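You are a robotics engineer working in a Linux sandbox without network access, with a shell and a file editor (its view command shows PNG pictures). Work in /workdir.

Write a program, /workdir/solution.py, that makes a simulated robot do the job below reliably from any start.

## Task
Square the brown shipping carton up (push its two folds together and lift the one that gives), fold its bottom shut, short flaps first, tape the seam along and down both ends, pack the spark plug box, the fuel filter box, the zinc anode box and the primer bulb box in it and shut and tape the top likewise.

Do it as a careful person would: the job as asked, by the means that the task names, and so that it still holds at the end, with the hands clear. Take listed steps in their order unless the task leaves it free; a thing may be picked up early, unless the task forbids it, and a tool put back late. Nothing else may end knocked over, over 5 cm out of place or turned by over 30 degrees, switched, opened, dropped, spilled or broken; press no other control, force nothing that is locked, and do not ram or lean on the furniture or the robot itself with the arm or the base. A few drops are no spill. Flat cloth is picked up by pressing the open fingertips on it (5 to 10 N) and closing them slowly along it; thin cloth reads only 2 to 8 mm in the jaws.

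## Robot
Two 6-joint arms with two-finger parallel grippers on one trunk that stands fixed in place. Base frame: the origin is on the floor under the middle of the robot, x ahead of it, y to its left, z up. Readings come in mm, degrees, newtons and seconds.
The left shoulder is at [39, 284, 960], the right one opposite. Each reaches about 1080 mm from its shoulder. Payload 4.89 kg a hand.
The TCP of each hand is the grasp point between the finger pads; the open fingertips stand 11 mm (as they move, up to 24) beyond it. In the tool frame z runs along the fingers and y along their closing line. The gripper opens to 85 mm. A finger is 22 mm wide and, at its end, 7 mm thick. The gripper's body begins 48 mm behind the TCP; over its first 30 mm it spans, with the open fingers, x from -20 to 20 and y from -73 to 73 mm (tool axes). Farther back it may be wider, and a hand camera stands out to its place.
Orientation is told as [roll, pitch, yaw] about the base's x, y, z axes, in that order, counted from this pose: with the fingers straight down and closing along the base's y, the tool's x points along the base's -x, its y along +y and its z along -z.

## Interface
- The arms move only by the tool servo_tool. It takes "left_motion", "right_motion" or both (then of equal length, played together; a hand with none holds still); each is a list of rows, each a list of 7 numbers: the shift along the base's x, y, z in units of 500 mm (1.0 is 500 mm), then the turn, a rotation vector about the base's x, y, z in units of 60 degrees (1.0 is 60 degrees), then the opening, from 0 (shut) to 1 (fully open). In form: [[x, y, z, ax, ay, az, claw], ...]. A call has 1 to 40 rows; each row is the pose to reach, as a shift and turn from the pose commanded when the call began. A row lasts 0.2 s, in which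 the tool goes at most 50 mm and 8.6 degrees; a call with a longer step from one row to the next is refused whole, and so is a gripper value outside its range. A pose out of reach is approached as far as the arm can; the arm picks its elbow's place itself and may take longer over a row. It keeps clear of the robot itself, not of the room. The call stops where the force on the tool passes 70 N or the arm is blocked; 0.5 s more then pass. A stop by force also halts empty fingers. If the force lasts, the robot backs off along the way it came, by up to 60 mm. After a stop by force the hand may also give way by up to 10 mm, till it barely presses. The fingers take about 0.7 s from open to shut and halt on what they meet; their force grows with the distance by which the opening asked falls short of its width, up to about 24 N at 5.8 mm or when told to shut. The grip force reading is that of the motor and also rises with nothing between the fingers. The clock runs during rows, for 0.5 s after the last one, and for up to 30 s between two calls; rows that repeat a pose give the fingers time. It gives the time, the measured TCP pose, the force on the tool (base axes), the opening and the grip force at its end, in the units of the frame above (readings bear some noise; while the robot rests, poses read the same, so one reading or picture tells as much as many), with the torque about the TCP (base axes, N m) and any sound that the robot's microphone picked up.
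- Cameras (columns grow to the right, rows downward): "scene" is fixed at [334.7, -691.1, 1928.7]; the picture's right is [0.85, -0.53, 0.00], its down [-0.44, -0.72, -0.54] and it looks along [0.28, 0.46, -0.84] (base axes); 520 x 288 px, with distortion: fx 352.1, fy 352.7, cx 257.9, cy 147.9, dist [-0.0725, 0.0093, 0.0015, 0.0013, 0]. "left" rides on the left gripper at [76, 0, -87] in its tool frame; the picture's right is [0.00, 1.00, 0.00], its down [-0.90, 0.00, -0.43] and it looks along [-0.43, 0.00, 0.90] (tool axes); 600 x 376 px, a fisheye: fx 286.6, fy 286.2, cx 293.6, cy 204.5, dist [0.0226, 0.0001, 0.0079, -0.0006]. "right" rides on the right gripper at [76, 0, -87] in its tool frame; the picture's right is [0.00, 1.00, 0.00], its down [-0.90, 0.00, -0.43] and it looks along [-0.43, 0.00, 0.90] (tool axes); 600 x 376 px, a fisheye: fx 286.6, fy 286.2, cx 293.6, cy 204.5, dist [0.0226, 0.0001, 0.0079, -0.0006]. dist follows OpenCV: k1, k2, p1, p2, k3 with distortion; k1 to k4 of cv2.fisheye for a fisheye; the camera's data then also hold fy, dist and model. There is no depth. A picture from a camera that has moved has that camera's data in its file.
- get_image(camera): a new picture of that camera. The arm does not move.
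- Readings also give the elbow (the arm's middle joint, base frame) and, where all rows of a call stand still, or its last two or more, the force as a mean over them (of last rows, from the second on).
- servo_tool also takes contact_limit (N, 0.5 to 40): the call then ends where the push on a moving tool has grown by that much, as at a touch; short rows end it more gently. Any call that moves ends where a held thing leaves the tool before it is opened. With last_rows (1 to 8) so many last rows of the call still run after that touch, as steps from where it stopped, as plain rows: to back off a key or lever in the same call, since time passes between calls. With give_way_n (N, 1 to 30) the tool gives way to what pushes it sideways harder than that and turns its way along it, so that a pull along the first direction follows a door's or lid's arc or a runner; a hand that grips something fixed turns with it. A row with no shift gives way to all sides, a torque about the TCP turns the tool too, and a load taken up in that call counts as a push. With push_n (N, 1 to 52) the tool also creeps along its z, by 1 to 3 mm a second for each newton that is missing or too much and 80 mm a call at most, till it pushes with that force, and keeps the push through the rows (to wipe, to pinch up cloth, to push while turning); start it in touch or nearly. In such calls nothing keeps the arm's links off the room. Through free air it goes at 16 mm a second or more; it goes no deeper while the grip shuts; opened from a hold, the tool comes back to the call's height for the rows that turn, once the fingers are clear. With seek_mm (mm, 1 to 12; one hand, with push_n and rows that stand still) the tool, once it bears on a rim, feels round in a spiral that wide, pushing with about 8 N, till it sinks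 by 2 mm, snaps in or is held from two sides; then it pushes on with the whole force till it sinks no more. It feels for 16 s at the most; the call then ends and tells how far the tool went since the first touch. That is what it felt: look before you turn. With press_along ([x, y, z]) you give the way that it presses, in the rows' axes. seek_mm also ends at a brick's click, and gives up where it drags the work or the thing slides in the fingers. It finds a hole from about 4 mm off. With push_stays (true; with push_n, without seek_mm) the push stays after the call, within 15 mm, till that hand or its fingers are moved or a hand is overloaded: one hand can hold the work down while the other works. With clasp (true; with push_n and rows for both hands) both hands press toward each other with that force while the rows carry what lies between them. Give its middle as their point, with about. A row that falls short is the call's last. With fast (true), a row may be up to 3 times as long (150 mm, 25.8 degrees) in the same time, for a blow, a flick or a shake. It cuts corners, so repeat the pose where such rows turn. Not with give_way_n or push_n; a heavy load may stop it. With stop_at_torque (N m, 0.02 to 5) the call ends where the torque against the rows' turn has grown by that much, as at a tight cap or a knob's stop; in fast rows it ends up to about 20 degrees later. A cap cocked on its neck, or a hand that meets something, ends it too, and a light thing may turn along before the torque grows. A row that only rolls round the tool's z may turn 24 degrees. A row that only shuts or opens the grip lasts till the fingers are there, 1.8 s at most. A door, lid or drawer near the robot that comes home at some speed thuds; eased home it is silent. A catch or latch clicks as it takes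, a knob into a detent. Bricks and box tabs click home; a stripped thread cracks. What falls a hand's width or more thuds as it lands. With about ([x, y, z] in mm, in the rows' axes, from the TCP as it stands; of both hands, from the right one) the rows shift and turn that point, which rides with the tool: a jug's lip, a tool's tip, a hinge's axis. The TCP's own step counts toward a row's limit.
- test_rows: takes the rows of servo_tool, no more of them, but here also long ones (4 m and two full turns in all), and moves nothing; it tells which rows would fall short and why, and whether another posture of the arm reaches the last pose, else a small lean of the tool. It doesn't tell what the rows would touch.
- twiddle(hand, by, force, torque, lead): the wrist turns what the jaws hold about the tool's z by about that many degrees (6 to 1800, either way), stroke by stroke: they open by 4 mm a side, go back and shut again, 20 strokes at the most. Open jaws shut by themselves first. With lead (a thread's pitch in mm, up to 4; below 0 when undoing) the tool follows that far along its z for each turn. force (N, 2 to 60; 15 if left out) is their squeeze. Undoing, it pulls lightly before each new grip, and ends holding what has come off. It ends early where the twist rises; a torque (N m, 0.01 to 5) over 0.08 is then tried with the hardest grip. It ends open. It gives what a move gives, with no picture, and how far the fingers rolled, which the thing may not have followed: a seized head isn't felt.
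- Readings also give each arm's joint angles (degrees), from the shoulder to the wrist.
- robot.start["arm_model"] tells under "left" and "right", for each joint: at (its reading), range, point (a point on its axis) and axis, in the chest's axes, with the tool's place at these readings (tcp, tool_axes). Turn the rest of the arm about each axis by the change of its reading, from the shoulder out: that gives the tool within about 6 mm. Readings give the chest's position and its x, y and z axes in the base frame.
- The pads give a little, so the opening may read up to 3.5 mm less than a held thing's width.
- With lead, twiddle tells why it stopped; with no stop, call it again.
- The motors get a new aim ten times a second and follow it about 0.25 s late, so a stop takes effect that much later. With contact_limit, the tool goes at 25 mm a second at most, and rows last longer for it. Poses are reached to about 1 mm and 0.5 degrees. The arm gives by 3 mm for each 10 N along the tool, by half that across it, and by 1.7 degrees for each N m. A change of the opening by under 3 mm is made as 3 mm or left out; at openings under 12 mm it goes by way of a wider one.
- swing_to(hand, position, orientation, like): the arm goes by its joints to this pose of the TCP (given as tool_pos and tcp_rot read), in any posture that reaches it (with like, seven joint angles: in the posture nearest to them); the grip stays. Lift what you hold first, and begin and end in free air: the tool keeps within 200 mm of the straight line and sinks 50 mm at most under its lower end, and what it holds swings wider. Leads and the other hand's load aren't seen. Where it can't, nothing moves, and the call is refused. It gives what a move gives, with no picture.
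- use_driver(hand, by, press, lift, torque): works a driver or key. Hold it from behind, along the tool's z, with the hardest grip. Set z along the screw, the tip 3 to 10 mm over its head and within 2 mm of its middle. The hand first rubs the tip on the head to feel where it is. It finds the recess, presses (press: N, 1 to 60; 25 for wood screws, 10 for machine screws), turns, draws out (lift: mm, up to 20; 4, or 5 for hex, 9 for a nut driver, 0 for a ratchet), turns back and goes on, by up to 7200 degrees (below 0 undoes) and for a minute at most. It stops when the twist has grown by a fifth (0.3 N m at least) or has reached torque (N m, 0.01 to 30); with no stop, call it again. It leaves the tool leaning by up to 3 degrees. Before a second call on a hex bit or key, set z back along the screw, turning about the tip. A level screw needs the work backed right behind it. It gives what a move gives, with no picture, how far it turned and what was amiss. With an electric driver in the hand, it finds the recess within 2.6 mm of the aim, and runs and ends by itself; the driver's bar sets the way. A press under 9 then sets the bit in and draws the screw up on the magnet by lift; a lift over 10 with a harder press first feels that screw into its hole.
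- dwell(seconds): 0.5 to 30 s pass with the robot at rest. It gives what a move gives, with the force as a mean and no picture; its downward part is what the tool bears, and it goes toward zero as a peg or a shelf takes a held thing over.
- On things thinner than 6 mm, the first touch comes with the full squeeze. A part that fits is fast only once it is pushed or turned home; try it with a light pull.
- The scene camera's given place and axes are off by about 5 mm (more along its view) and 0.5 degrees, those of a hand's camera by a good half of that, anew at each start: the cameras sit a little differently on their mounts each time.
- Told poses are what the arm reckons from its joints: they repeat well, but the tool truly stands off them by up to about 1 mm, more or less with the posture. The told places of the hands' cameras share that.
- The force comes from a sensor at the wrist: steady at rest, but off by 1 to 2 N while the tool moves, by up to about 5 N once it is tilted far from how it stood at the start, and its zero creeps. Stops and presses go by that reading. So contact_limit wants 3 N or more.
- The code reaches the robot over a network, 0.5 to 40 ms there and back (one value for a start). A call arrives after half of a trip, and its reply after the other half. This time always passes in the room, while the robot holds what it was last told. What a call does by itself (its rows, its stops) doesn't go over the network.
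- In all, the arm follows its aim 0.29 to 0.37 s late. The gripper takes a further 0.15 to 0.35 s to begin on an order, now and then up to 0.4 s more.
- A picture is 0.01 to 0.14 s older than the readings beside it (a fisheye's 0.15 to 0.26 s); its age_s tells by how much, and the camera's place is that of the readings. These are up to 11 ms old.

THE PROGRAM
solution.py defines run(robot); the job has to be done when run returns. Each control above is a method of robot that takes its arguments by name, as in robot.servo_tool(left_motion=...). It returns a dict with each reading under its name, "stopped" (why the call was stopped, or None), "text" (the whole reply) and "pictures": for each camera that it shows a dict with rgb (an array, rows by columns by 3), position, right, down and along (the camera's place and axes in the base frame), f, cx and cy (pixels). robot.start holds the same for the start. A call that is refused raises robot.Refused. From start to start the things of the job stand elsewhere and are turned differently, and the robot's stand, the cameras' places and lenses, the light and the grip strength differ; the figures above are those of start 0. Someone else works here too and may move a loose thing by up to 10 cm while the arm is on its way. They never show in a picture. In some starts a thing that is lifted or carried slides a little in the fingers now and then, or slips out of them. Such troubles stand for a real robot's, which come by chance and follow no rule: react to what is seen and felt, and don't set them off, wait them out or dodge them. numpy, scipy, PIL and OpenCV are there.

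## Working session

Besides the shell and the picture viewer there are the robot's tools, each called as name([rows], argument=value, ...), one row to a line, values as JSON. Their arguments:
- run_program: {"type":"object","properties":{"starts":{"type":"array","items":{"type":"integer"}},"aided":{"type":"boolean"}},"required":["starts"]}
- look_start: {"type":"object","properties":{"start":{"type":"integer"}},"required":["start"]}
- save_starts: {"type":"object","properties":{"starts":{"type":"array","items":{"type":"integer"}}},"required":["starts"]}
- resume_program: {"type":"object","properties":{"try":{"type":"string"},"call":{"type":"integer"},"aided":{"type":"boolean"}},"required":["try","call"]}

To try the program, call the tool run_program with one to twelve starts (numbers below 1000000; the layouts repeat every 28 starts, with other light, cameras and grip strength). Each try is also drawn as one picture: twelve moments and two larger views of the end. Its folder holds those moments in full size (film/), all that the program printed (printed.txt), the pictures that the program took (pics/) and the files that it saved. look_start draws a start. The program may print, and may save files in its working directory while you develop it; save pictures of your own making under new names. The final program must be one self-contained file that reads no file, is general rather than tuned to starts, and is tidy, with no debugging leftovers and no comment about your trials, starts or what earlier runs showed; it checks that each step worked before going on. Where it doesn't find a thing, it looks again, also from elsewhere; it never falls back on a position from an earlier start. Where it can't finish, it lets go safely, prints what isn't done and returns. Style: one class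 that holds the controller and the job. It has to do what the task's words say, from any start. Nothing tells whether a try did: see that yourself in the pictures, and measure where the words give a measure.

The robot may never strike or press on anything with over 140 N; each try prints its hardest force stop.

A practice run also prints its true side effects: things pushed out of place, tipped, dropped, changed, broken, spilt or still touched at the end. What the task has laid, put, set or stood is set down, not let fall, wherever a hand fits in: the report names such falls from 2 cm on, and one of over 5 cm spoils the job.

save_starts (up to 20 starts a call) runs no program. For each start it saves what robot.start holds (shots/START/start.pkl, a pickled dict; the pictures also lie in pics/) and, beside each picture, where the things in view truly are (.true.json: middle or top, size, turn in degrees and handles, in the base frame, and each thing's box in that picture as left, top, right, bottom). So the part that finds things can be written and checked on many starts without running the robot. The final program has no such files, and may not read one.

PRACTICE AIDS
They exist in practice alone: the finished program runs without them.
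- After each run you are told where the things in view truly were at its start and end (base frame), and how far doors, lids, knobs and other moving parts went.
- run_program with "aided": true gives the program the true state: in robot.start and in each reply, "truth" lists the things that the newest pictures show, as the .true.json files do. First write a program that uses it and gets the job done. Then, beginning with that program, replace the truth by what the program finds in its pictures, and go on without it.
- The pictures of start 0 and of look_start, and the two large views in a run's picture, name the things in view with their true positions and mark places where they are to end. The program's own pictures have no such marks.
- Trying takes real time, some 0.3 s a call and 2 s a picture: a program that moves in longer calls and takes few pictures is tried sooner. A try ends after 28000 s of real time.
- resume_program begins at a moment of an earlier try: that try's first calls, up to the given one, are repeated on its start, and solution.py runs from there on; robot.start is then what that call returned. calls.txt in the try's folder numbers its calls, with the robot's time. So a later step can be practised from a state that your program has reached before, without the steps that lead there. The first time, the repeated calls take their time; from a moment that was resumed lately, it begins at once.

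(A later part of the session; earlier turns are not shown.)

```bash
cd /workdir && wc -l src/*.py && cmp solution.py final_074.py && cat src/a_head.py src/b_ctrl.py
```

```text
  275 src/a_head.py
  196 src/b_ctrl.py
  177 src/c_see.py
  755 src/d_job.py
    4 src/e_run.py
 1407 total
"""Squares up a flat carton, tapes its bottom, packs four boxes and tapes its top.

Millimetres, degrees and newtons, in the base frame. A pose is (point, axes, opening), a
place is (middle, axes). The carton's first axis runs along its seam toward the left hand.
"""
import itertools
import re

import cv2
import numpy as np
from scipy import ndimage
from scipy.spatial.transform import Rotation

HANDS = {"left": 1, "right": -1}
UP = np.array([0.0, 0.0, 1.0])
TABLE = 740.0
CLEAR = 1040.0                      # a hand at this height passes over everything
REACH = 890.0                       # of an upright hand, from the foot of its arm
WRIST, WRIST_ASIDE = 242.0, 133.0   # wrist behind the TCP, and beside the arm's plane
ARM, WRIST_LINK = 817.0, 100.0      # upper arm plus forearm, and from there to the wrist
CAMERA = np.array([76.0, 0.0, -87.0])
FINGER_EDGES = [((9.5, 44, 9), (9.5, 48.5, 9), (0.7, 0, 0.7)),
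                ((7.5, 42.5, 9), (-10.5, 42.5, 9), (0, -1, 0)),
                ((-12.5, 42.5, 6), (-12.5, 42.5, -14), (0, -1, 0))]

# The carton on its way: its outer size, and where the middle of that lies from the middle of
# its walls. The hinges of the walls are 220 by 150 apart, and the flaps are 75 long.
FLAT = (362.0, 249.0, 10.0)
LYING = (218.0, 251.0, 153.0), (0.0, 0.0, 0.0)
STANDING = (224.0, 154.0, 251.0), (0.0, 0.0, 0.0)
BOTTOM_UP = (224.0, 154.0, 178.0), (0.0, 0.0, -36.5)
ON_ITS_SIDE = (224.0, 178.0, 156.0), (0.0, 36.5, 0.0)
UPRIGHT = (224.0, 154.0, 178.0), (0.0, 0.0, 36.5)
SHUT = (224.0, 154.0, 105.0), (0.0, 0.0, 0.0)
FOLDED = {STANDING: BOTTOM_UP, UPRIGHT: SHUT}
HINGE, LID = 51.0, 52.5             # the long flaps' hinges and shut faces, over that middle
SQUARE, ASKEW = 91.0, 135.0         # the seam's headings for rolling over and for taping
BOXES = {"spark plug box": ("yellow", (92.0, 50.0, 28.0)),
         "fuel filter box": ("blue", (80.0, 42.0, 40.0)),
         "zinc anode box": ("green", (75.0, 48.0, 30.0)),
         "primer bulb box": ("red", (90.0, 45.0, 42.0))}

# The tape gun lying on its side: x toward the roller, z up, origin in its middle.
GUN_HEIGHT = 29.0
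ROLL = np.array([36.0, 9.0, 27.0])
ROLLER = np.array([141.0, -50.0, 0.0])
HANDLE, HANDLE_SIZE = np.array([-83.5, -18.0, 0.0]), (139.0, 22.0, 34.0)
GUN_GRIP = np.array([-55.0, -18.0, 0.0])
SLANTS = (-60, -30, 0, 20)          # of the gun, backward from upright, on its way over the carton
ROLLING_FORCE = 7.0
GUN_OUTLINE = np.array([(-153, -30, 0), (-153, -6, 0), (10, 62, 0), (62, 62, 0), (153, -5, 0),
                        (153, -62, 0)])
# The gun on its plate, overturned and on its edge: its roll and pitch, the height of its middle,
# a spot where its red meets the tape, and the arc of the roll's hub that shows.
GUN_RESTS = (((0, 0), GUN_HEIGHT, ROLL, range(0, 360, 10)),
             ((180, -4), 27.0, (36, 33, -27), range(35, 146, 4)),
             ((90, -6.4), 49.0, (-22, 0, 0), ()))

FLOOR_COLOUR = (1.023, 1.003, 0.973)
# Hue, its tolerance, and the chroma at which a colour begins to count and counts fully.
COLOURS = {"brown": (64, 10, 0.08, 0.32), "orange": (66, 10, 0.55, 0.8),
           "yellow": (83, 7, 0.15, 0.7), "red": (31, 12, 0.2, 0.8),
           "green": (170, 18, 0.08, 0.38), "blue": (240, 15, 0.12, 0.55)}


def vec(*values):
    return np.array(values, float)


def unit(v):
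    return v / np.linalg.norm(v, axis=-1, keepdims=True)


def cos(angle):
    return np.cos(np.radians(angle))


def sin(angle):
    return np.sin(np.radians(angle))


def turn(axis, angle):
    return Rotation.from_rotvec(np.multiply.outer(angle, axis), degrees=True).as_matrix()


def level(azimuth):
    return vec(cos(azimuth), sin(azimuth), 0)


def heading(v):
    return np.degrees(np.arctan2(v[1], v[0]))


def wrap(angle, period=360):
    return (angle + period / 2) % period - period / 2


def at_height(point, z):
    return vec(point[0], point[1], z)


def tool(z, x):
    """Tool axes with the fingers along z and the camera on the side of x."""
    z = unit(z)
    x = unit(x - z * (x @ z))
    return np.column_stack([x, np.cross(z, x), z])


def leaning(toward, angle):
    """Direction of the fingers of a hand that leans that way from upright."""
    return -UP * cos(angle) - toward * sin(angle)


def by_tip(tip, axes, opening):
    """The pose that puts the middle of the fingertips at tip."""
    beyond = 0.86 * np.sqrt(57 ** 2 - (42.5 * opening - 4.5) ** 2) - 25.5
    return tip - axes[:, 2] * beyond, axes, opening


def shifted(pose, by):
    return (pose[0] + by, *pose[1:])


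def on_flap(angle, radius, off):
    """How far inward and how high a spot is that lies off the outside of a bent flap."""
    return radius * sin(angle) - off * cos(angle), radius * cos(angle) + off * sin(angle)


def footprint(place, size, offset=(0, 0)):
    corners = vec((1, 1), (-1, 1), (-1, -1), (1, -1)) * size[:2] / 2 + offset[:2]
    return place[0][:2] + corners @ place[1][:2, :2].T


def hull(*polygons):
    return cv2.convexHull(np.vstack(polygons).astype(np.float32))[:, 0]


def overlap(one, other):
    return cv2.intersectConvexConvex(hull(one), hull(other))[0]


def angle_between(one, other):
    return np.degrees(Rotation.from_matrix(one @ other.T).magnitude())


def within(frame, place):
    """A place as seen from a pose or from another place."""
    return (place[0] - frame[0]) @ frame[1], frame[1].T @ place[1]


def outside(frame, place):
    """The inverse of within."""
    return frame[0] + frame[1] @ place[0], frame[1] @ place[1]


def between(one, other, share):
    """A place on the table that far on the way from one to the other."""
    angle = wrap(heading(other[1][:, 0]) - heading(one[1][:, 0]))
    return one[0] + (other[0] - one[0]) * share, turn(UP, angle * share) @ one[1]


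def project(view, points):
    """Pixels of points in a fisheye picture."""
    local = (points - view["position"]) @ np.array([view["right"], view["down"], view["along"]]).T
    radius = np.hypot(local[..., 0], local[..., 1]) + 1e-9
    angle = np.arctan2(radius, local[..., 2])
    bent = angle * np.polyval([*view["dist"][::-1], 1], angle ** 2)
    return (local[..., :2] * (bent / radius)[..., None] * (view["f"], view["fy"])
            + (view["cx"], view["cy"]))


def sample(view, image, points):
    """Values of an image at points in the room; nan where they are out of sight."""
    pixels = np.moveaxis(project(view, points)[..., ::-1], -1, 0)
    return ndimage.map_coordinates(image, pixels, order=1, cval=np.nan)


def plan_grid(xs, ys, z):
    return np.stack(np.broadcast_arrays(xs[:, None], ys[None, :], z), -1).astype(float)


def tint(view, colour):
    """How much each pixel is of this colour, from 0 to 1."""
    hue, tolerance, low, high = COLOURS[colour]
    off = np.abs(wrap(view["hue"] - hue))
    return (np.clip((view["chroma"] - low) / (high - low), 0, 1)
            * np.clip(2 - off / tolerance, 0, 1))


def outline(size, eye, middle=(0, 0, 0)):
    """Points and outward normals on the outline of a cuboid seen from eye, in its own axes."""
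    half, eye = np.array(size) / 2, eye - middle
    points, normals = [], []
    for k, a, b in itertools.product(range(3), (-1, 1), (-1, 1)):
        i, j = (k + 1) % 3, (k + 2) % 3
        if (a * eye[i] > half[i]) != (b * eye[j] > half[j]):
            edge = np.zeros((int(np.clip(size[k] / 8, 2, 20)), 3))
            edge[:, k] = np.linspace(-0.85, 0.85, len(edge)) * half[k]
            edge[:, i], edge[:, j] = a * half[i], b * half[j]
            normal = unit(np.cross(np.eye(3)[k], edge - eye))
            points.append(edge + middle)
            normals.append(normal * np.sign(a * normal[0, i] + b * normal[0, j]))
    return np.vstack(points), np.vstack(normals)


def circle(middle, radius, angles=range(0, 360, 10)):
    normals = np.array([level(a) for a in angles])
    return middle + radius * normals, normals


def align(view, model, place, span, finest=0.4, free=(0, 1, 5)):
    """Moves a place until the model's edges lie on those in the picture. The model gives
    (mask, points, normals) for an eye; free names shifts along the place's axes (0 to 2) and
    turns about them (3 to 5). Returns the place and the share of the edges that were found."""
    middle, axes = place
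    tries = np.zeros((5 ** len(free), 6))
    tries[:, free] = list(itertools.product((0, -0.5, 0.5, -1, 1), repeat=len(free)))
    while span > finest:
        edges = model((view["position"] - middle) @ axes)
        size = np.mean([np.linalg.norm(points, axis=1).mean() for _, points, _ in edges])
        middles = middle + tries[:, :3] * span @ axes.T
        turned = axes @ Rotation.from_rotvec(tries[:, 3:] * span / size).as_matrix()
        width = max(span, np.linalg.norm(view["position"] - middle) / 120)
        depths = vec(-1, -0.5, 0.5, 1)[:, None, None] * width
        steps = []
        for mask, points, normals in edges:
            probes = np.einsum("tij,dpj->tdpi", turned, points + depths * normals)
            seen = sample(view, mask, probes + middles[:, None, None])
            steps.append(seen[:, :2].mean(1) - seen[:, 2:].mean(1))
        steps = np.hstack(steps)
        best = np.nan_to_num(steps).sum(1).argmax()
        middle, axes = middles[best], turned[best]
        span *= 0.6
    visible = np.isfinite(steps[best])
    return (middle, axes), (steps[best] > 0.3).sum() / max(visible.sum(), len(visible) / 2)


def align_any_way(view, model, middle, span, period):
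    """As align, for a thing on the table whose turn isn't known."""
    rough = [align(view, model, (middle, turn(UP, a)), span, span / 4)
             for a in range(0, period, 20)]
    return align(view, model, max(rough, key=lambda fit: fit[1])[0], span / 3)


def cuboid(mask, size, middle=(0, 0, 0), skew=0):
    """The model of a cuboid; with a skew, its top lies back along its first axis."""
    def edges(eye):
        points, normals = outline(size, eye + (skew * eye[2], 0, 0), middle)
        return [(mask, points - points[:, 2:] * (skew, 0, 0), normals)]
    return edges


def mirrored(mask, lines, mirror):
    """The model of straight edges (from, to, outward normal) and of their mirror images."""
    points = np.vstack([np.linspace(start, end, 10) for start, end, _ in lines])
    normals = np.repeat([normal for _, _, normal in lines], 10, 0)
    return lambda eye: [(mask, points, normals), (mask, points * mirror, normals * mirror)]


def gun_model(view, side, arc):
    """The gun's handle and, on one of its sides, an arc of the hub."""
    red, orange = tint(view, "red"), tint(view, "orange")
    hub = [(mask, *circle(ROLL * (1, 1, side), radius, arc))
           for mask, radius in ((red, 35.5), (1 - orange, 36.5)) if arc]
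    return lambda eye: hub + [(red, *outline(HANDLE_SIZE, eye, HANDLE))]


def roller_model(view):
    """The tape's two edges on the gun's roller, from the spot where the gun is held."""
    orange, middle = tint(view, "orange"), ROLLER - GUN_GRIP

    def edges(eye):
        arc = middle + 12 * np.array([level(heading(eye - middle) + a) for a in range(-70, 71, 7)])
        return [(orange, arc + 24 * side, np.tile(side, (len(arc), 1))) for side in (UP, -UP)]
    return edges


class Packer:
    """Moves the two arms, reads the hands' cameras and does the job."""

    def __init__(self, robot):
        self.robot = robot
        self.now = dict(robot.start)
        self.aim = {hand: (*self.pose(hand), 1.0) for hand in HANDS}
        chest, arms = vec(*self.now["chest position"]), self.now["arm_model"]
        self.foot = {hand: chest + arms[hand]["point"][0] for hand in HANDS}
        self.held = {}                  # for each hand, the place of its load in the tool's axes
        self.heard = []                 # sounds of the tape
        self.views, self.white, self.camera_error = {}, {}, {}
        self.edge = self.end = None     # the table's near edge and its left end
        self.flat = self.flat_spot = None       # where the flat carton is, and where it is squared
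        self.carton = self.shape = None         # the opened carton
        self.spots = None               # its work spots, by the heading of its seam
        self.bent = 0                   # how far its far flap has been bent so far
        self.bias = np.zeros(3)         # how far off its true place it appears
        self.boxes = {}                 # place and size of each box on the table
        self.packed = {}                # end of the carton and height of each box in it
        self.lifted = None              # the box that was lifted last
        self.gun = None
        self.gun_home = None            # set while the gun is away from its place
        self.unloaded = None            # force readings with the gun in free air, for the SLANTS
        self.path_error = None          # how far off the card is from where the roller expects it

    # Moving

    def note(self, reply):
        self.now.update(reply)
        self.heard += re.findall(r"\b(?:rip|snap)\b", reply["text"])
        return reply

    def pose(self, hand):
        turned = Rotation.from_euler("xyz", self.now[hand + "_tcp_rot"], degrees=True)
        return vec(*self.now[hand + "_tool_pos"]), turned.as_matrix() * (-1, 1, -1)

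    def force(self, hand):
        return vec(*self.now[hand + "_ft_force"])

    def width(self, hand):
        return self.now[hand + "_grip_width"]

    def distance(self, hand, point):
        return np.linalg.norm((point - self.foot[hand])[:2])

    def wrist(self, hand, pose):
        """The wrist's place from the foot of the arm, and the normal of the arm's plane."""
        wrist = pose[0] - WRIST * pose[1][:, 2] - self.foot[hand]
        aside = np.degrees(np.arcsin(min(WRIST_ASIDE / np.linalg.norm(wrist[:2]), 1)))
        return wrist, level(heading(wrist) + 90 + HANDS[hand] * aside)

    def wrist_roll(self, hand, pose):
        """The angle of the arm's last joint at a pose; it can't pass half a turn."""
        return heading(self.wrist(hand, pose)[1] @ pose[1][:, 1::-1])

    def out_of_reach(self, hand, pose):
        wrist, normal = self.wrist(hand, pose)
        span = wrist - WRIST_LINK * unit(np.cross(pose[1][:, 2], normal))
        return max(np.linalg.norm(np.cross(span, normal)) - ARM + 12, 0)

    def raised(self, hand, pose, height=CLEAR):
        """The pose at that height or more, drawn toward the arm's foot where it's out of reach."""
        pose = shifted(pose, UP * max(height - pose[0][2], 0))
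        outward = level(heading(self.wrist(hand, pose)[0]))
        return shifted(pose, -1.15 * self.out_of_reach(hand, pose) * outward)

    def line(self, hand, start, goal, step):
        """The straight way between two poses, turning to the side that the wrist allows, as a
        function of the share gone, and the number of rows that it needs."""
        swing = Rotation.from_matrix(goal[1] @ start[1].T).as_rotvec(degrees=True)

        def way(share):
            return (start[0] + (goal[0] - start[0]) * share,
                    turn(swing, share) @ start[1] @ turn(UP, spin * share), goal[2])

        spin, angle = 0, np.linalg.norm(swing)
        if angle > 20:
            shares = np.linspace(0, 1, 13)
            roll = np.unwrap([self.wrist_roll(hand, way(s)) for s in shares], period=360)[-1]
            spin = wrap(roll) - roll
            angle = 12 * max(angle_between(way(s)[1], way(s + 1 / 12)[1]) for s in shares[:-1])
        return way, int(np.ceil(max(np.linalg.norm(goal[0] - start[0]) / step, angle / 8, 0.5)))

    def move(self, step=48, rest=0, limit=None, **ways):
        """Takes the named hands to a pose each, or through lists of poses in step with each
        other. With a limit it ends at a touch, and tells whether there was one."""
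        ways = {hand: [self.aim[hand], *(way if isinstance(way, list) else [way])]
                for hand, way in ways.items()}
        rows = []
        for legs in zip(*(zip(way, way[1:]) for way in ways.values())):
            lines = {hand: self.line(hand, *leg, step) for hand, leg in zip(ways, legs)}
            count = max(needed for _, needed in lines.values())
            rows += [{hand: way(k / count) for hand, (way, _) in lines.items()}
                     for k in range(1, count + 1)]
        rows += rows[-1:] * rest
        for first in range(0, len(rows), 40):
            others = {hand: pose for hand, pose in self.aim.items() if hand not in ways}
            stop = self.send(rows[first:first + 40], limit)
            if not stop:
                continue
            if "as much as was asked" in stop:
                if others and any(self.missed(hand, pose) > 1 for hand, pose in others.items()):
                    self.move(**others)
                return True
            if "left the tool" not in stop or any(hand in stop for hand in self.held):
                raise RuntimeError(stop)
            left = rows[first + int(re.search(r"row (\d+)", stop)[1]) - 1:]
            if others:
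                self.move(**others)
            return self.move(step, 0, limit, **{hand: [row[hand] for row in left] for hand in ways})
        return False

    def missed(self, hand, pose):
        return np.linalg.norm(self.pose(hand)[0] - pose[0])

    def send(self, rows, limit):
        """Plays up to 40 rows of poses, and tells why they were stopped."""
        call = {"contact_limit": limit} if limit else {}
        for hand in rows[0]:
            start, axes, _ = self.aim[hand]
            call[hand + "_motion"] = [
                [*((point - start) / 500).tolist(),
                 *(Rotation.from_matrix(turned @ axes.T).as_rotvec(degrees=True) / 60).tolist(),
                 float(opening)] for point, turned, opening in (row[hand] for row in rows)]
        stop = self.note(self.robot.servo_tool(**call))["stopped"]
        self.aim.update(rows[-1])
        self.views = {}
        short = 0
        for hand, pose in self.aim.items():
            off = max(self.missed(hand, pose) - 0.7 * np.linalg.norm(self.force(hand)),
                      2 * angle_between(self.pose(hand)[1], pose[1])
                      - 5 * np.linalg.norm(self.now[hand + "_moment"]))
            if stop or off > 3:
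                self.aim[hand] = (*self.pose(hand), pose[2])
                short = max(short, off)
        if short > 20 and not stop:
            raise RuntimeError("a hand can't get there")
        return stop

    def nudge(self, hand, by, **options):
        return self.move(**{hand: shifted(self.aim[hand], by)}, **options)

    def grip(self, hand, opening):
        self.move(rest=2, **{hand: (*self.aim[hand][:2], opening)})

    def lower(self, depth, *hands, limit=3):
        """Lowers hands slowly until one of them touches something."""
        return self.move(step=2.5, limit=limit,
                         **{hand: shifted(self.aim[hand], -depth * UP) for hand in hands})

    def press(self, force, free):
        """Brings the downward push of hands to a force; free has their readings out of touch."""
        lowest = {hand: self.pose(hand)[0][2] - 20 for hand in free}
        for _ in range(16):
            lack = {hand: force - (self.force(hand) - zero)[2] for hand, zero in free.items()}
            if max(np.abs(list(lack.values()))) < 2.5:
                return
            if any(self.pose(hand)[0][2] < z for hand, z in lowest.items()):
                break
            self.move(rest=1, **{hand: shifted(self.aim[hand], -0.4 * lack[hand] * UP)
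                                 for hand in free})
        raise RuntimeError("there is nothing firm under the fingers")

    def travel(self, **goals):
        """Takes hands to their poses by way of a height at which nothing stands."""
        ways = {hand: [self.raised(hand, self.aim[hand]), self.raised(hand, goal), goal]
                for hand, goal in goals.items() if not self.is_at(hand, goal)}
        self.move(rest=1, **ways)

    def is_at(self, hand, pose):
        return (self.missed(hand, pose) < 10 and angle_between(self.pose(hand)[1], pose[1]) < 3
                and self.aim[hand][2] == pose[2])

    def holding(self, hand, place):
        """The pose that brings the hand's load to a place."""
        axes = place[1] @ self.held[hand][1].T
        return place[0] - axes @ self.held[hand][0], axes, 0

    def reaching(self, hand, point):
        """The axes of a hand that leans toward its arm as far as it must to get to a point."""
        slope = np.clip((self.distance(hand, point) - REACH + 20) / WRIST, 0.1, 0.62)
        home = heading(self.foot[hand] - point)
        return tool(leaning(level(home), np.degrees(np.arcsin(slope))),
                    level(home - 90 * HANDS[hand]))

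    @staticmethod
    def viewpoint(x, y):
        """The pose with the camera high above that spot, looking down and ahead."""
        axes = tool(leaning(level(180), 8), level(180))
        return vec(x, y, 1260) - axes @ CAMERA, axes, 1

    def parked(self, hand):
        return self.viewpoint(540, 400 * HANDS[hand])
```

```bash
cd /workdir && cat src/e_run.py && grep -n "def " src/d_job.py src/c_see.py
```

```text
def run(robot):
    Packer(robot).work()
src/d_job.py:4:    def survey(self):
src/d_job.py:11:    def choose_spots(self):
src/d_job.py:21:    def in_the_way(self, patch):
src/d_job.py:32:    def other_boxes(self, name):
src/d_job.py:36:    def free_spot(self, name):
src/d_job.py:52:    def find_boxes(self):
src/d_job.py:58:    def clear_table(self):
src/d_job.py:73:    def drag(self, start, goal, contacts, force):
src/d_job.py:92:    def grasp(self, name):
src/d_job.py:105:    def way_out(self, name):
src/d_job.py:111:        def trouble(goal):
src/d_job.py:122:    def pick_box(self, name):
src/d_job.py:156:    def put_box(self, name):
src/d_job.py:167:    def set_down(self, hand, depth, opening):
src/d_job.py:173:    def pack(self, name):
src/d_job.py:194:    def stack_box(self, name, side):
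src/d_job.py:216:    def lay_ready(self):
src/d_job.py:226:            def awkward(contact, places=(self.flat, goal)):
src/d_job.py:240:    def square_up(self):
src/d_job.py:246:        def finger(hand, u, z, lean, inset, opening):
src/d_job.py:251:        def left(u, z=0, lean=12):
src/d_job.py:255:        def right(u, z, lean=25):
src/d_job.py:259:        def pressed(angle):
src/d_job.py:290:    def locate_carton(self):
src/d_job.py:296:    def clasp(key):
src/d_job.py:307:    def sweep(self, *keys, **options):
src/d_job.py:314:    def carry(self, azimuth, shape):
src/d_job.py:317:        def key(place, its_shape, lean):
src/d_job.py:320:        def off(at):
src/d_job.py:353:    def at_carton(self, axes, opening, u, v, z):
src/d_job.py:357:    def left_fingers(self, *spot, opening=0.5):
src/d_job.py:361:    def right_fingers(self, *spot):
src/d_job.py:364:    def on_far_flap(self, angle):
src/d_job.py:368:    def on_near_flap(self, angle):
src/d_job.py:372:    def fold_short_flaps(self):
src/d_job.py:386:    def fold_far_flap(self):
src/d_job.py:391:        def pinch(angle, opening=0, back=0, sink=0):
src/d_job.py:412:    def fold_shut(self):
src/d_job.py:447:    def has_shifted(self, place):
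src/d_job.py:451:    def is_off_spot(self, azimuth):
src/d_job.py:457:    def gun_grasp(place, opening, spot=GUN_GRIP, lean=45, side=1):
src/d_job.py:463:    def gun_swing(self):
src/d_job.py:470:    def take_handle(self, pose, width=HANDLE_SIZE[1]):
src/d_job.py:477:    def takeable(self, place):
src/d_job.py:484:    def pick_gun(self):
src/d_job.py:501:    def check_gun(self):
src/d_job.py:511:    def put_gun_back(self):
src/d_job.py:522:    def slide_gun(self, goal, width):
src/d_job.py:524:        def strain(poses):
src/d_job.py:538:    def roll_gun_over(self):
src/d_job.py:541:        def at_end(opening, lean, side, lift=0):
src/d_job.py:552:    def tip_gun(self):
src/d_job.py:563:    def recover_gun(self):
src/d_job.py:591:    def gun_at(self, u, z, slant):
src/d_job.py:598:    def hold_aside(self):
src/d_job.py:608:    def roll(self, *spots):
src/d_job.py:620:    def roll_on(self, *spots):
src/d_job.py:634:    def round_corner(self, side, facings, slant, beyond):
src/d_job.py:641:    def tape(self):
src/d_job.py:677:    def is_sealed(self):
src/d_job.py:687:    def seal(self):
src/d_job.py:701:    def let_go(self, hand):
src/d_job.py:714:    def steps(self):
src/d_job.py:729:    def free_hands(self):
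src/d_job.py:736:    def attempt(name, step):
src/d_job.py:744:    def work(self):
src/c_see.py:4:    def look(self, hand):
src/c_see.py:12:    def develop(self, hand, view):
src/c_see.py:41:    def find_table(view):
src/c_see.py:43:        def border(steps, grid):
src/c_see.py:52:    def patches(self, view, mask, z, size, count=1, skip_gun=True):
src/c_see.py:66:    def find_gun(self, view, rests=GUN_RESTS[:1]):
src/c_see.py:83:    def find_flat_carton(self, view):
src/c_see.py:97:    def find_carton(self, view):
src/c_see.py:111:    def is_taped(self, view, side):
src/c_see.py:124:    def end_holding(self, view, name):
src/c_see.py:132:    def whole_box(view, colour, spot):
src/c_see.py:149:    def find_box(self, view, name):
src/c_see.py:167:    def search(self, hand, name, finder, near):
```

```bash
cd /workdir && sed -n 345,755p src/d_job.py
```

```text
        self.sweep(goal, goal + apart, off(goal))
        self.locate_carton()
        if rolls and np.linalg.norm(self.carton[0] - middle) < 12:
            self.bias += self.carton[0] - middle
            self.carton = middle, self.carton[1]

    # Folding

    def at_carton(self, axes, opening, u, v, z):
        """The pose with the fingertips at a spot, all in the carton's axes, z over the hinges."""
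        return by_tip(*outside(self.carton, (vec(u, v, z + HINGE), axes)), opening)

    def left_fingers(self, *spot, opening=0.5):
        along = vec(1, 0, 0)
        return self.at_carton(tool(leaning(along, 35), along), opening, *spot)

    def right_fingers(self, *spot):
        return self.at_carton(tool(-UP, vec(0, 1, 0)), 1, *spot)

    def on_far_flap(self, angle):
        inward, z = on_flap(angle, 48, 3.5)
        return self.right_fingers(-20, inward - 86, z)

    def on_near_flap(self, angle):
        inward, z = on_flap(angle, np.interp(angle, (30, 80), (61, 48)), 3.5)
        return self.left_fingers(60, 50.4 - inward, z + 6.3, opening=0.58)

    def fold_short_flaps(self):
        """Pushes both in at once, and leaves the open right hand lying across their ends."""
        left, right = self.left_fingers, self.right_fingers
        self.travel(left=left(135, 0, 110), right=right(-82.5, 0, 110))
        if self.move(left=left(135, 0, 45), right=right(-82.5, 0, 45), limit=5):
            raise RuntimeError("the fingers don't get down beside the short flaps")
        angles = range(-5, 95, 6)
        self.move(left=[left(110 - d, 0, z - 3.5)
                        for d, z in (on_flap(a, 44, 10.5) for a in angles)],
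                  right=[right(d - 67.5, 0, z - 3.5)
                         for d, z in (on_flap(min(a, 88), 46, 3.5) for a in angles)])
        self.move(right=right(0, 0, 3), step=8)
        self.move(right=right(0, 0, -8), step=4, rest=1)

    def fold_far_flap(self):
        """Bends it over the short flaps with pinched fingers, as a push would shift the carton,
        and hands it over to the right hand. Let go, it keeps about half of its bend."""
        along, across, _ = np.eye(3)

        def pinch(angle, opening=0, back=0, sink=0):
            flap = -leaning(across, angle)
            axes = tool(-flap * cos(48) - along * sin(48), along)
            point = vec(90, -75, HINGE - sink) + 58 * flap - axes @ (0, 0, back)
            return (*outside(self.carton, (point - 1.7 * np.cross(flap, along), axes)), opening)

        start = self.bent / 2
        self.move(left=[self.left_fingers(90, 0, 110), pinch(start, 0.5, 75)])
        self.move(left=pinch(start, 0.5), step=20)
        self.grip("left", 0)
        if not 1.5 < self.width("left") < 7:
            raise RuntimeError("the long flap is not between the fingers")
        self.shape, self.bent = FOLDED.get(self.shape, self.shape), 60
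        self.move(left=[pinch(max(a, start), sink=3) for a in (0, 0, 4, 8, 12, *range(15, 46, 5))])
        self.move(right=self.right_fingers(0, 5, 75))
        self.move(left=[pinch(a, sink=2) for a in (50, 55, 60)])
        self.move(right=shifted(self.on_far_flap(60), 45 * UP))
        self.move(right=[self.on_far_flap(60), self.on_far_flap(67)], step=15)
        self.grip("left", 0.3)
        self.move(left=pinch(60, 0.3, 70), step=24, rest=2)

    def fold_shut(self):
        """Folds the short flaps, then the long ones, and leaves the left hand holding both.
        Flaps that were folded before have stayed half shut and only need pressing down."""
        self.locate_carton()
        if self.is_off_spot(ASKEW):
            self.carry(ASKEW, self.shape)
        self.travel(right=self.right_fingers(-82.5, 0, 110))
        free = self.force("right")
        if self.shape in FOLDED:
            self.bent = 0
            self.fold_short_flaps()
        else:
            self.travel(left=self.left_fingers(160, 0, 110))
        if self.bent < 90:
            self.fold_far_flap()
            if np.linalg.norm(self.force("right") - free) < 2.5:
                raise RuntimeError("the far flap is not under the fingers")
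        else:
            self.move(right=[shifted(self.on_far_flap(20), 65 * UP),
                             *[self.on_far_flap(a) for a in range(20, 66, 5)]], rest=2)
        self.bent = 90
        self.move(right=[self.on_far_flap(a) for a in range(70, 91, 5)], rest=1)
        self.press(17, {"right": free})
        self.move(left=[self.left_fingers(160, 0, 80, opening=0.58),
                        shifted(self.on_near_flap(-10), 85 * self.carton[1][:, 0])])
        free = self.force("left")
        self.move(left=[self.on_near_flap(a) for a in range(-10, 86, 5)])
        self.move(left=self.left_fingers(60, 2, 5, opening=0.58), step=3, rest=1)
        self.move(right=self.right_fingers(-20, -38, 40))
        self.press(13, {"left": free})
        seen = self.search("right", "carton", self.find_carton, self.carton[0] - (0, 100, 0))
        if self.has_shifted(seen):
            raise RuntimeError("the carton hasn't stayed where it was folded")
        self.carton = seen

    def has_shifted(self, place):
        return (np.linalg.norm((self.carton[0] - place[0])[:2]) > 20
                or angle_between(self.carton[1], place[1]) > 6)

    def is_off_spot(self, azimuth):
        return self.has_shifted((self.spots[azimuth], turn(UP, azimuth)))

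    # The tape gun

    @staticmethod
    def gun_grasp(place, opening, spot=GUN_GRIP, lean=45, side=1):
        """A pose at the handle. At the usual spot and lean, the palm keeps the gun from tipping."""
        ahead = level(heading(place[1][:, 0]))
        return (at_height(place[0] + place[1] @ spot, TABLE + GUN_HEIGHT),
                tool(leaning(-ahead, lean), side * ahead), opening)

    def gun_swing(self):
        """Poses that swing the gun from the way it lies round toward the carton. It turns about
        its middle, low over the front of the table and short of what stands at the back."""
        pivot = vec(min(self.edge + 180, 850), -520, 950)
        azimuths = np.linspace(max(heading(self.gun[1][:, 0]), 0), ASKEW + 100, 8)
        return [(pivot - 60 * level(a), tool(-UP, level(a)), 0) for a in azimuths]

    def take_handle(self, pose, width=HANDLE_SIZE[1]):
        if self.move(right=pose, limit=6):
            raise RuntimeError("the fingers don't get beside the gun's handle")
        self.grip("right", 0)
        if abs(self.width("right") - width) > 4:
            raise RuntimeError("the gun's handle is not between the fingers")

    def takeable(self, place):
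        """The gun's place; where the wrist can't roll that far, the place into which the
        closing fingers will turn it."""
        excess = wrap(self.wrist_roll("right", self.gun_grasp(place, 0)) - 168)
        swivel = turn(UP, excess if 0 < excess < 24 else 0)
        return outside(place, (GUN_GRIP - swivel @ GUN_GRIP, swivel))

    def pick_gun(self):
        """Takes the gun after a close look, and swings it round toward the carton."""
        for _ in range(4):
            over = shifted(self.gun_grasp(self.takeable(self.gun), 0.6), 130 * UP)
            if self.missed("right", over) < 15:
                break
            self.travel(right=over)
            self.gun = (self.find_gun(self.look("right"))
                        or self.search("right", "tape gun", self.find_gun, self.gun[0]))
        self.gun = self.takeable(self.gun)
        pose = self.gun_grasp(self.gun, 0.6)
        self.move(right=shifted(pose, 50 * UP))
        self.take_handle(pose)
        self.held["right"], self.gun_home = within(pose, self.gun), self.gun
        self.nudge("right", 50 * UP, step=15)
        self.move(right=self.gun_swing())

    def check_gun(self):
        """Follows how the gun has turned between the pads, if the left camera sees its roller."""
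        view, pose = self.look("left"), self.pose("right")
        held_at = outside(outside(pose, self.held["right"]), (GUN_GRIP, np.eye(3)))
        held_at, found = align(view, roller_model(view), held_at, 25, free=(4,))
        if found < 0.3:
            return False
        self.held["right"] = within(pose, outside(held_at, (-GUN_GRIP, np.eye(3))))
        return True

    def put_gun_back(self):
        roller = outside(outside(self.aim["right"], self.held["right"]), (ROLLER, np.eye(3)))[0]
        swing = self.gun_swing()[::-1]
        self.move(right=[shifted(self.aim["right"], UP * max(950 - roller[2], 0)),
                         self.raised("right", swing[0], 1090), swing[0]])
        self.move(right=swing[1:])
        self.move(right=shifted(self.holding("right", self.gun), 55 * UP), step=30)
        self.set_down("right", 75, 0.6)
        self.nudge("right", 130 * UP)
        self.gun_home = None

    def slide_gun(self, goal, width):
        """Takes the gun by its handle, which is that wide as it lies, and slides it to a place."""
        def strain(poses):
            return max(self.out_of_reach("right", shifted(pose, 70 * UP))
                       + max(abs(self.wrist_roll("right", pose)) - 160, 0) for pose in poses)

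        places = [between(self.gun, goal, share) for share in np.linspace(0, 1, 19)]
        way = min(([self.gun_grasp(place, 0, HANDLE, side * lean, side) for place in places]
                   for lean in (0, 30) for side in (-1, 1)), key=strain)
        opened = (*way[0][:2], 0.75)
        self.travel(right=self.raised("right", opened, TABLE + 100))
        self.take_handle(opened, width)
        self.move(right=way, step=15)
        self.grip("right", 0.75)
        self.nudge("right", 70 * UP)

    def roll_gun_over(self):
        """Lifts the end of the handle until the gun, pivoting between the pads, is in line with
        the hand, and rolls it over on its head."""
        def at_end(opening, lean, side, lift=0):
            pose = self.gun_grasp(self.gun, opening, HANDLE - (50, 0, 0), lean, side)
            return shifted(pose, lift * UP)

        self.travel(right=at_end(0.75, 40, 1, 70))
        self.take_handle(at_end(0.75, 40, 1))
        self.move(right=[at_end(0, 65, 1, 118), at_end(0, 65, -1, 118), at_end(0, 40, -1, 10)],
                  step=12)
        self.grip("right", 0.75)
        self.nudge("right", 70 * UP)

    def tip_gun(self):
        """Leans a gun that stands on its edge toward its plate, until it sinks onto it."""
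        point, axes, _ = pose = self.gun_grasp(self.gun, 0.75, HANDLE, 0, -1)
        self.travel(right=shifted(pose, 70 * UP))
        self.take_handle(pose, HANDLE_SIZE[2])
        foot = at_height(point - 22 * self.gun[1][:, 2], TABLE)
        self.move(right=[(foot + lean @ (point - foot), lean @ axes, 0)
                         for lean in turn(axes[:, 0], np.arange(5, 56, 5))])
        self.grip("right", 0.75)
        self.nudge("right", -70 * self.aim["right"][1][:, 2])

    def recover_gun(self):
        """Brings a gun that has slipped out of the hand back to its place, however it lies."""
        for _ in range(10):
            for _ in range(2):
                self.gun = self.search("right", "tape gun",
                                       lambda view: self.find_gun(view, GUN_RESTS), self.gun[0])
            middle, axes = self.gun
            on_plate, on_edge = axes[2, 2] > 0.5, abs(axes[2, 2]) < 0.5
            goal = self.gun_home if on_plate else (
                vec(self.edge + 200, -540, middle[2]),
                turn(UP, (-10 if on_edge else -30) - heading(axes[:, 0])) @ axes)
            there = np.linalg.norm(middle - goal[0]) < 20 and angle_between(axes, goal[1]) < 6
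            if there and on_plate:
                self.gun_home = None
                return
            if there and on_edge:
                self.tip_gun()
            elif there:
                self.roll_gun_over()
            elif self.distance("right", middle + axes @ HANDLE) > REACH + 10:
                top = ROLL * (1, 1, 0) + axes[2] * (0, 52, ROLL[2])
                self.drag(self.gun, (middle - (120, 0, 0), axes), {"right": top}, 20)
            else:
                self.slide_gun(goal, axes[2] ** 2 @ (0, HANDLE_SIZE[2], HANDLE_SIZE[1]))
        raise RuntimeError("the tape gun doesn't get back to its place")

    # Taping

    def gun_at(self, u, z, slant):
        """The pose with the gun's roller over the seam, z above the lid, the gun slanting back."""
        along = vec(1, 0, 0)
        axes = tool(vec(0, 1, 0), leaning(-along, slant))
        middle = vec(u, 0, z + LID) - axes @ ROLLER
        return self.holding("right", outside(self.carton, (middle, axes)))

    def hold_aside(self):
        """Moves the left hand off the seam and holds the carton down beside it."""
        pose = self.at_carton(tool(leaning(level(-42), 40), vec(0, -1, 0)), 0, 35, -58, 15)
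        lifted = shifted(self.aim["left"], 25 * UP)
        self.move(left=[lifted, shifted(lifted, self.carton[1] @ (30, -50, 30)),
                        shifted(pose, 40 * UP), pose], rest=1)
        free = self.force("left")
        self.nudge("left", -9 * UP, step=4, rest=1)
        self.press(14, {"left": free})

    def roll(self, *spots):
        """Runs the roller through spots (u, z, facing, slant), where facing is the angle of the
        card's normal from upright. The hand aims as far into the card as it will give."""
        poses = []
        for u, z, facing, slant in spots:
            normal = vec(sin(facing), cos(facing))
            lever = (turn(UP, slant) @ (196, 32, 0))[:2]
            give = (0.3 * np.eye(2) + 4.7e-5 * np.outer(lever, lever)) @ normal
            poses.append(self.gun_at(*vec(u, z) + self.path_error - ROLLING_FORCE * give, slant))
        self.move(right=poses, rest=2)
        return normal, give @ normal

    def roll_on(self, *spots):
        """Rolls, and then corrects the path until the roller bears on the card as it should.
        A force against its way means that it has caught on an edge."""
        for _ in range(14):
            normal, give = self.roll(*spots)
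            zero = [np.interp(spots[-1][3], SLANTS, part) for part in np.transpose(self.unloaded)]
            force = ((self.force("right") - zero) @ self.carton[1])[::2]
            excess, caught = force @ normal - ROLLING_FORCE, force @ (-normal[1], normal[0]) > 5
            self.path_error += normal * (6 if caught else 0.8 * give * np.clip(excess, -4, 8))
            if -1 < excess < 2 and not caught:
                return
            spots = spots[-1:]
        raise RuntimeError("the roller doesn't bear on the carton")

    def round_corner(self, side, facings, slant, beyond):
        """Goes round a corner and on to a spot beyond it with some room, so that the roller
        can't catch on the edge."""
        self.path_error += 10 * vec(sin(facings[-1]), cos(facings[-1]))
        spots = [(side * 108.5 + 17 * sin(a), 17 * cos(a) - 5, a, slant) for a in facings]
        self.roll_on(*spots, (*beyond, facings[-1], slant))

    def tape(self):
        """Rolls the tape up the right end, along the seam and down the left end, and cuts it.
        The roller stays on the upper half of the walls, off the tape of the other seam."""
        last, first = SLANTS[0], SLANTS[-1]
        aloft = self.aim["right"][0] + 50 * UP
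        self.unloaded, self.path_error = [], np.zeros(2)
        for slant in SLANTS:
            self.move(right=(aloft, *self.gun_at(0, 0, slant)[1:]), rest=3)
            self.unloaded.append(self.force("right"))
        self.move(right=[shifted(self.gun_at(-160, 0, first), self.carton[1] @ (0, 100, 0)),
                         self.gun_at(-145, 15, first)], rest=2)
        if not self.check_gun():
            raise RuntimeError("the gun is not as it should be in the hand")
        self.move(right=self.gun_at(-145, -45, first))
        self.roll_on(*[(u, -45, -90, first) for u in (-145, -140, -135, -130, -125.5)])
        self.roll_on(*[(-125.5, z, -90, first) for z in range(-40, -11, 4)])
        self.round_corner(-1, range(-90, 1, 15), first, (-98, 12))
        self.heard = []
        for spots in (range(-95, -64, 5), range(-60, -29, 5), range(-25, 11, 5)):
            self.check_gun()
            self.roll_on(*[(u, 12, 0, first * (10 - u) / 105) for u in spots])
        if "rip" not in self.heard:
            raise RuntimeError("no tape comes off the roll")
        self.hold_aside()
        for spots in (range(15, 41, 5), range(45, 71, 5), range(75, 101, 5)):
            self.roll_on(*[(u, 12, 0, last * (u - 10) / 90) for u in spots])
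        self.round_corner(1, range(0, 91, 15), last, (125.5, -22))
        self.roll_on(*[(125.5, z, 90, last) for z in range(-26, -51, -4)])
        self.heard = []
        for slant in range(-55, -29, 5):
            self.roll((125.5, -50, 90, slant))
            if "snap" in self.heard:
                break
        self.move(right=self.gun_at(145, -52, slant), step=5)
        self.move(right=[self.gun_at(150, 40, -40), self.gun_at(0, 80, 0)], step=20)

    def is_sealed(self):
        """Looks at the tape from both ends of the carton."""
        poses = {}
        for hand, side in HANDS.items():
            outward = side * self.carton[1][:, 0]
            axes = tool(leaning(level(180), 10), outward)
            poses[hand] = self.carton[0] + 220 * outward + 260 * UP - axes @ CAMERA, axes, 1
        self.travel(**poses)
        return all(self.is_taped(self.look(hand), side) for hand, side in HANDS.items())

    def seal(self):
        if self.gun_home:
            self.recover_gun()
        if self.shape not in FOLDED and self.is_sealed():
            return
        self.fold_shut()
        self.pick_gun()
        self.tape()
        self.put_gun_back()
        if not self.is_sealed():
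            raise RuntimeError("the tape doesn't run all the way")

    # The job

    def let_go(self, hand):
        """Sets down what the hand holds, and takes it out of the way."""
        if hand not in self.held:
            self.grip(hand, max(self.aim[hand][2], 0.2))
        self.nudge(hand, -25 * self.aim[hand][1][:, 2], step=10, rest=3)
        if self.width(hand) < 10:
            self.held.pop(hand, None)
        if hand in self.held and hand == "right":
            self.put_gun_back()
        elif hand in self.held:
            self.put_box(self.lifted)
        self.travel(**{hand: self.parked(hand)})

    def steps(self):
        return [("find the things", self.survey),
                ("make room for the carton", self.clear_table),
                ("square the carton up", self.square_up),
                ("stand the carton bottom up", lambda: self.carry(SQUARE, STANDING)),
                ("turn the carton for taping", lambda: self.carry(ASKEW, STANDING)),
                ("shut and tape the bottom", self.seal),
                ("turn the carton back", lambda: self.carry(SQUARE, BOTTOM_UP)),
                ("lay the carton on its side", lambda: self.carry(SQUARE, ON_ITS_SIDE)),
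                ("stand the carton upright", lambda: self.carry(SQUARE, UPRIGHT)),
                *[(f"pack the {name}", lambda name=name: self.pack(name)) for name in BOXES],
                ("turn the packed carton", lambda: self.carry(ASKEW, UPRIGHT)),
                ("shut and tape the top", self.seal),
                ("clear the hands", lambda: self.travel(**{h: self.parked(h) for h in HANDS}))]

    def free_hands(self):
        for hand in ("right", "left"):
            for _ in range(3):
                if self.attempt(f"free the {hand} hand", lambda h=hand: self.let_go(h)):
                    break

    @staticmethod
    def attempt(name, step):
        try:
            step()
        except Exception as trouble:
            print(f"Trouble while trying to {name}: {trouble}")
            return False
        return True

    def work(self):
        """Takes the steps in order. After trouble it frees the hands and begins the step anew."""
        steps = self.steps()
        for done, (name, step) in enumerate(steps):
            for _ in range(4):
                if self.attempt(name, step):
                    break
                self.free_hands()
            else:
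                print("Not done:", ", ".join(name for name, _ in steps[done:]))
                return
        print("The carton is packed and taped.")
```

```bash
cd /workdir && cat t49.py t50.py && ls tries 2>/dev/null | tail -15; ls | head -100
```

```text
from dry import *
def parts(s):
    L,R=(geom(h,*s.aim[h][:2])[0] for h in HANDS)
    return clear({k:L[k] for k in ('up','el')},R),clear({k:L[k] for k in L if k not in ('up','el','sh')},R)
class T(Dry):
    def send(s,rows,limit):
        w=[]
        for r in rows: s.aim.update(r); w.append(parts(s))
        s.trace.append((min(x[0] for x in w),min(x[1] for x in w),s.aim['right']))
def go(edge,gy,top,dev=None,cls=T):
    s=cls(); s.trace=[]; s.edge=edge; s.gun=(V(edge+230,gy,769),turn(UP,10)); s.choose_spots(); s.shape=UPRIGHT if top else STANDING
    s.carton=(s.spots[ASKEW]+(52.5 if top else 125.5)*UP,turn(UP,135)); s.travel(left=s.parked('left'),right=s.parked('right'))
    s.fold_shut(); s.pick_gun(); s.trace.clear()
    if dev: s.held['right']=outside(s.held['right'],dev)
    s.tape(); s.put_gun_back(); return s
if __name__=='__main__':
  for edge,gy in ((576,-637),(675,-480),(726,-564)):
    for top in (1,0):
      s=go(edge,gy,top)
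      print(edge,top,[(a[0],b[0]) for a,b,p in s.trace[-19:-5]])
      if edge==576 and top: p=s.trace[-8][2]; print(p[0], Rotation.from_matrix(p[1]*(-1,1,-1)).as_euler('xyz',degrees=True))
from t49 import *
def dev(a):
    R=turn(V(0,1,0),a); return (GUN_GRIP-R@GUN_GRIP,R)
if __name__=='__main__':
  for a in (-20,-10,10,20):
    s=go(576,-637,1,dev(a)); p=s.trace[-8][2]; print(a,p[0], Rotation.from_matrix(p[1]*(-1,1,-1)).as_euler('xyz',degrees=True))
    for edge,gy in ((576,-637),(726,-564)):
      for top in (1,0):
        s=go(edge,gy,top,dev(a)); print('   ',edge,top,[(x[0],b[0]) for x,b,p in s.trace[-18:-5]])
a.txt
arm2.py
b.txt
base.py
c.py
cam.py
chk.py
chk1.py
dev_tail.py
dry.py
dv.py
e1.py
e2.py
ed.py
exp_tail.py
fin.py
final_052.py
final_059.py
final_062.py
final_067.py
final_070.py
final_074.py
kin.py
l1.txt
l2.txt
l3.txt
lay.py
layouts.pkl
leaf.py
lg.sh
lib.py
mk.py
mkstate.py
mont.py
o.png
o1.txt
o2.png
o2.txt
o207.png
o350.png
off.py
p1.py
pics
probe.py
runs
shots
show.sh
sm.sh
solution.py
src
src_042
src_051
src_058
src_067
src_070
src_074
start0
t1.py
t10.py
t11.py
t12.py
t13.py
t14.py
t15.py
t16.py
t17.py
t18.py
t19.py
t2.py
t20.py
t21.py
t22.py
t23.py
t24.py
t25.py
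t26.py
t27.py
t28.py
t29.py
t3.py
t30.py
t31.py
t32.py
t33.py
t34.py
t35.py
t36.py
t37.py
t38.py
t39.py
t4.py
t40.py
t41.py
t42.py
t43.py
t44.py
t45.py
t46.py
t47.py
```

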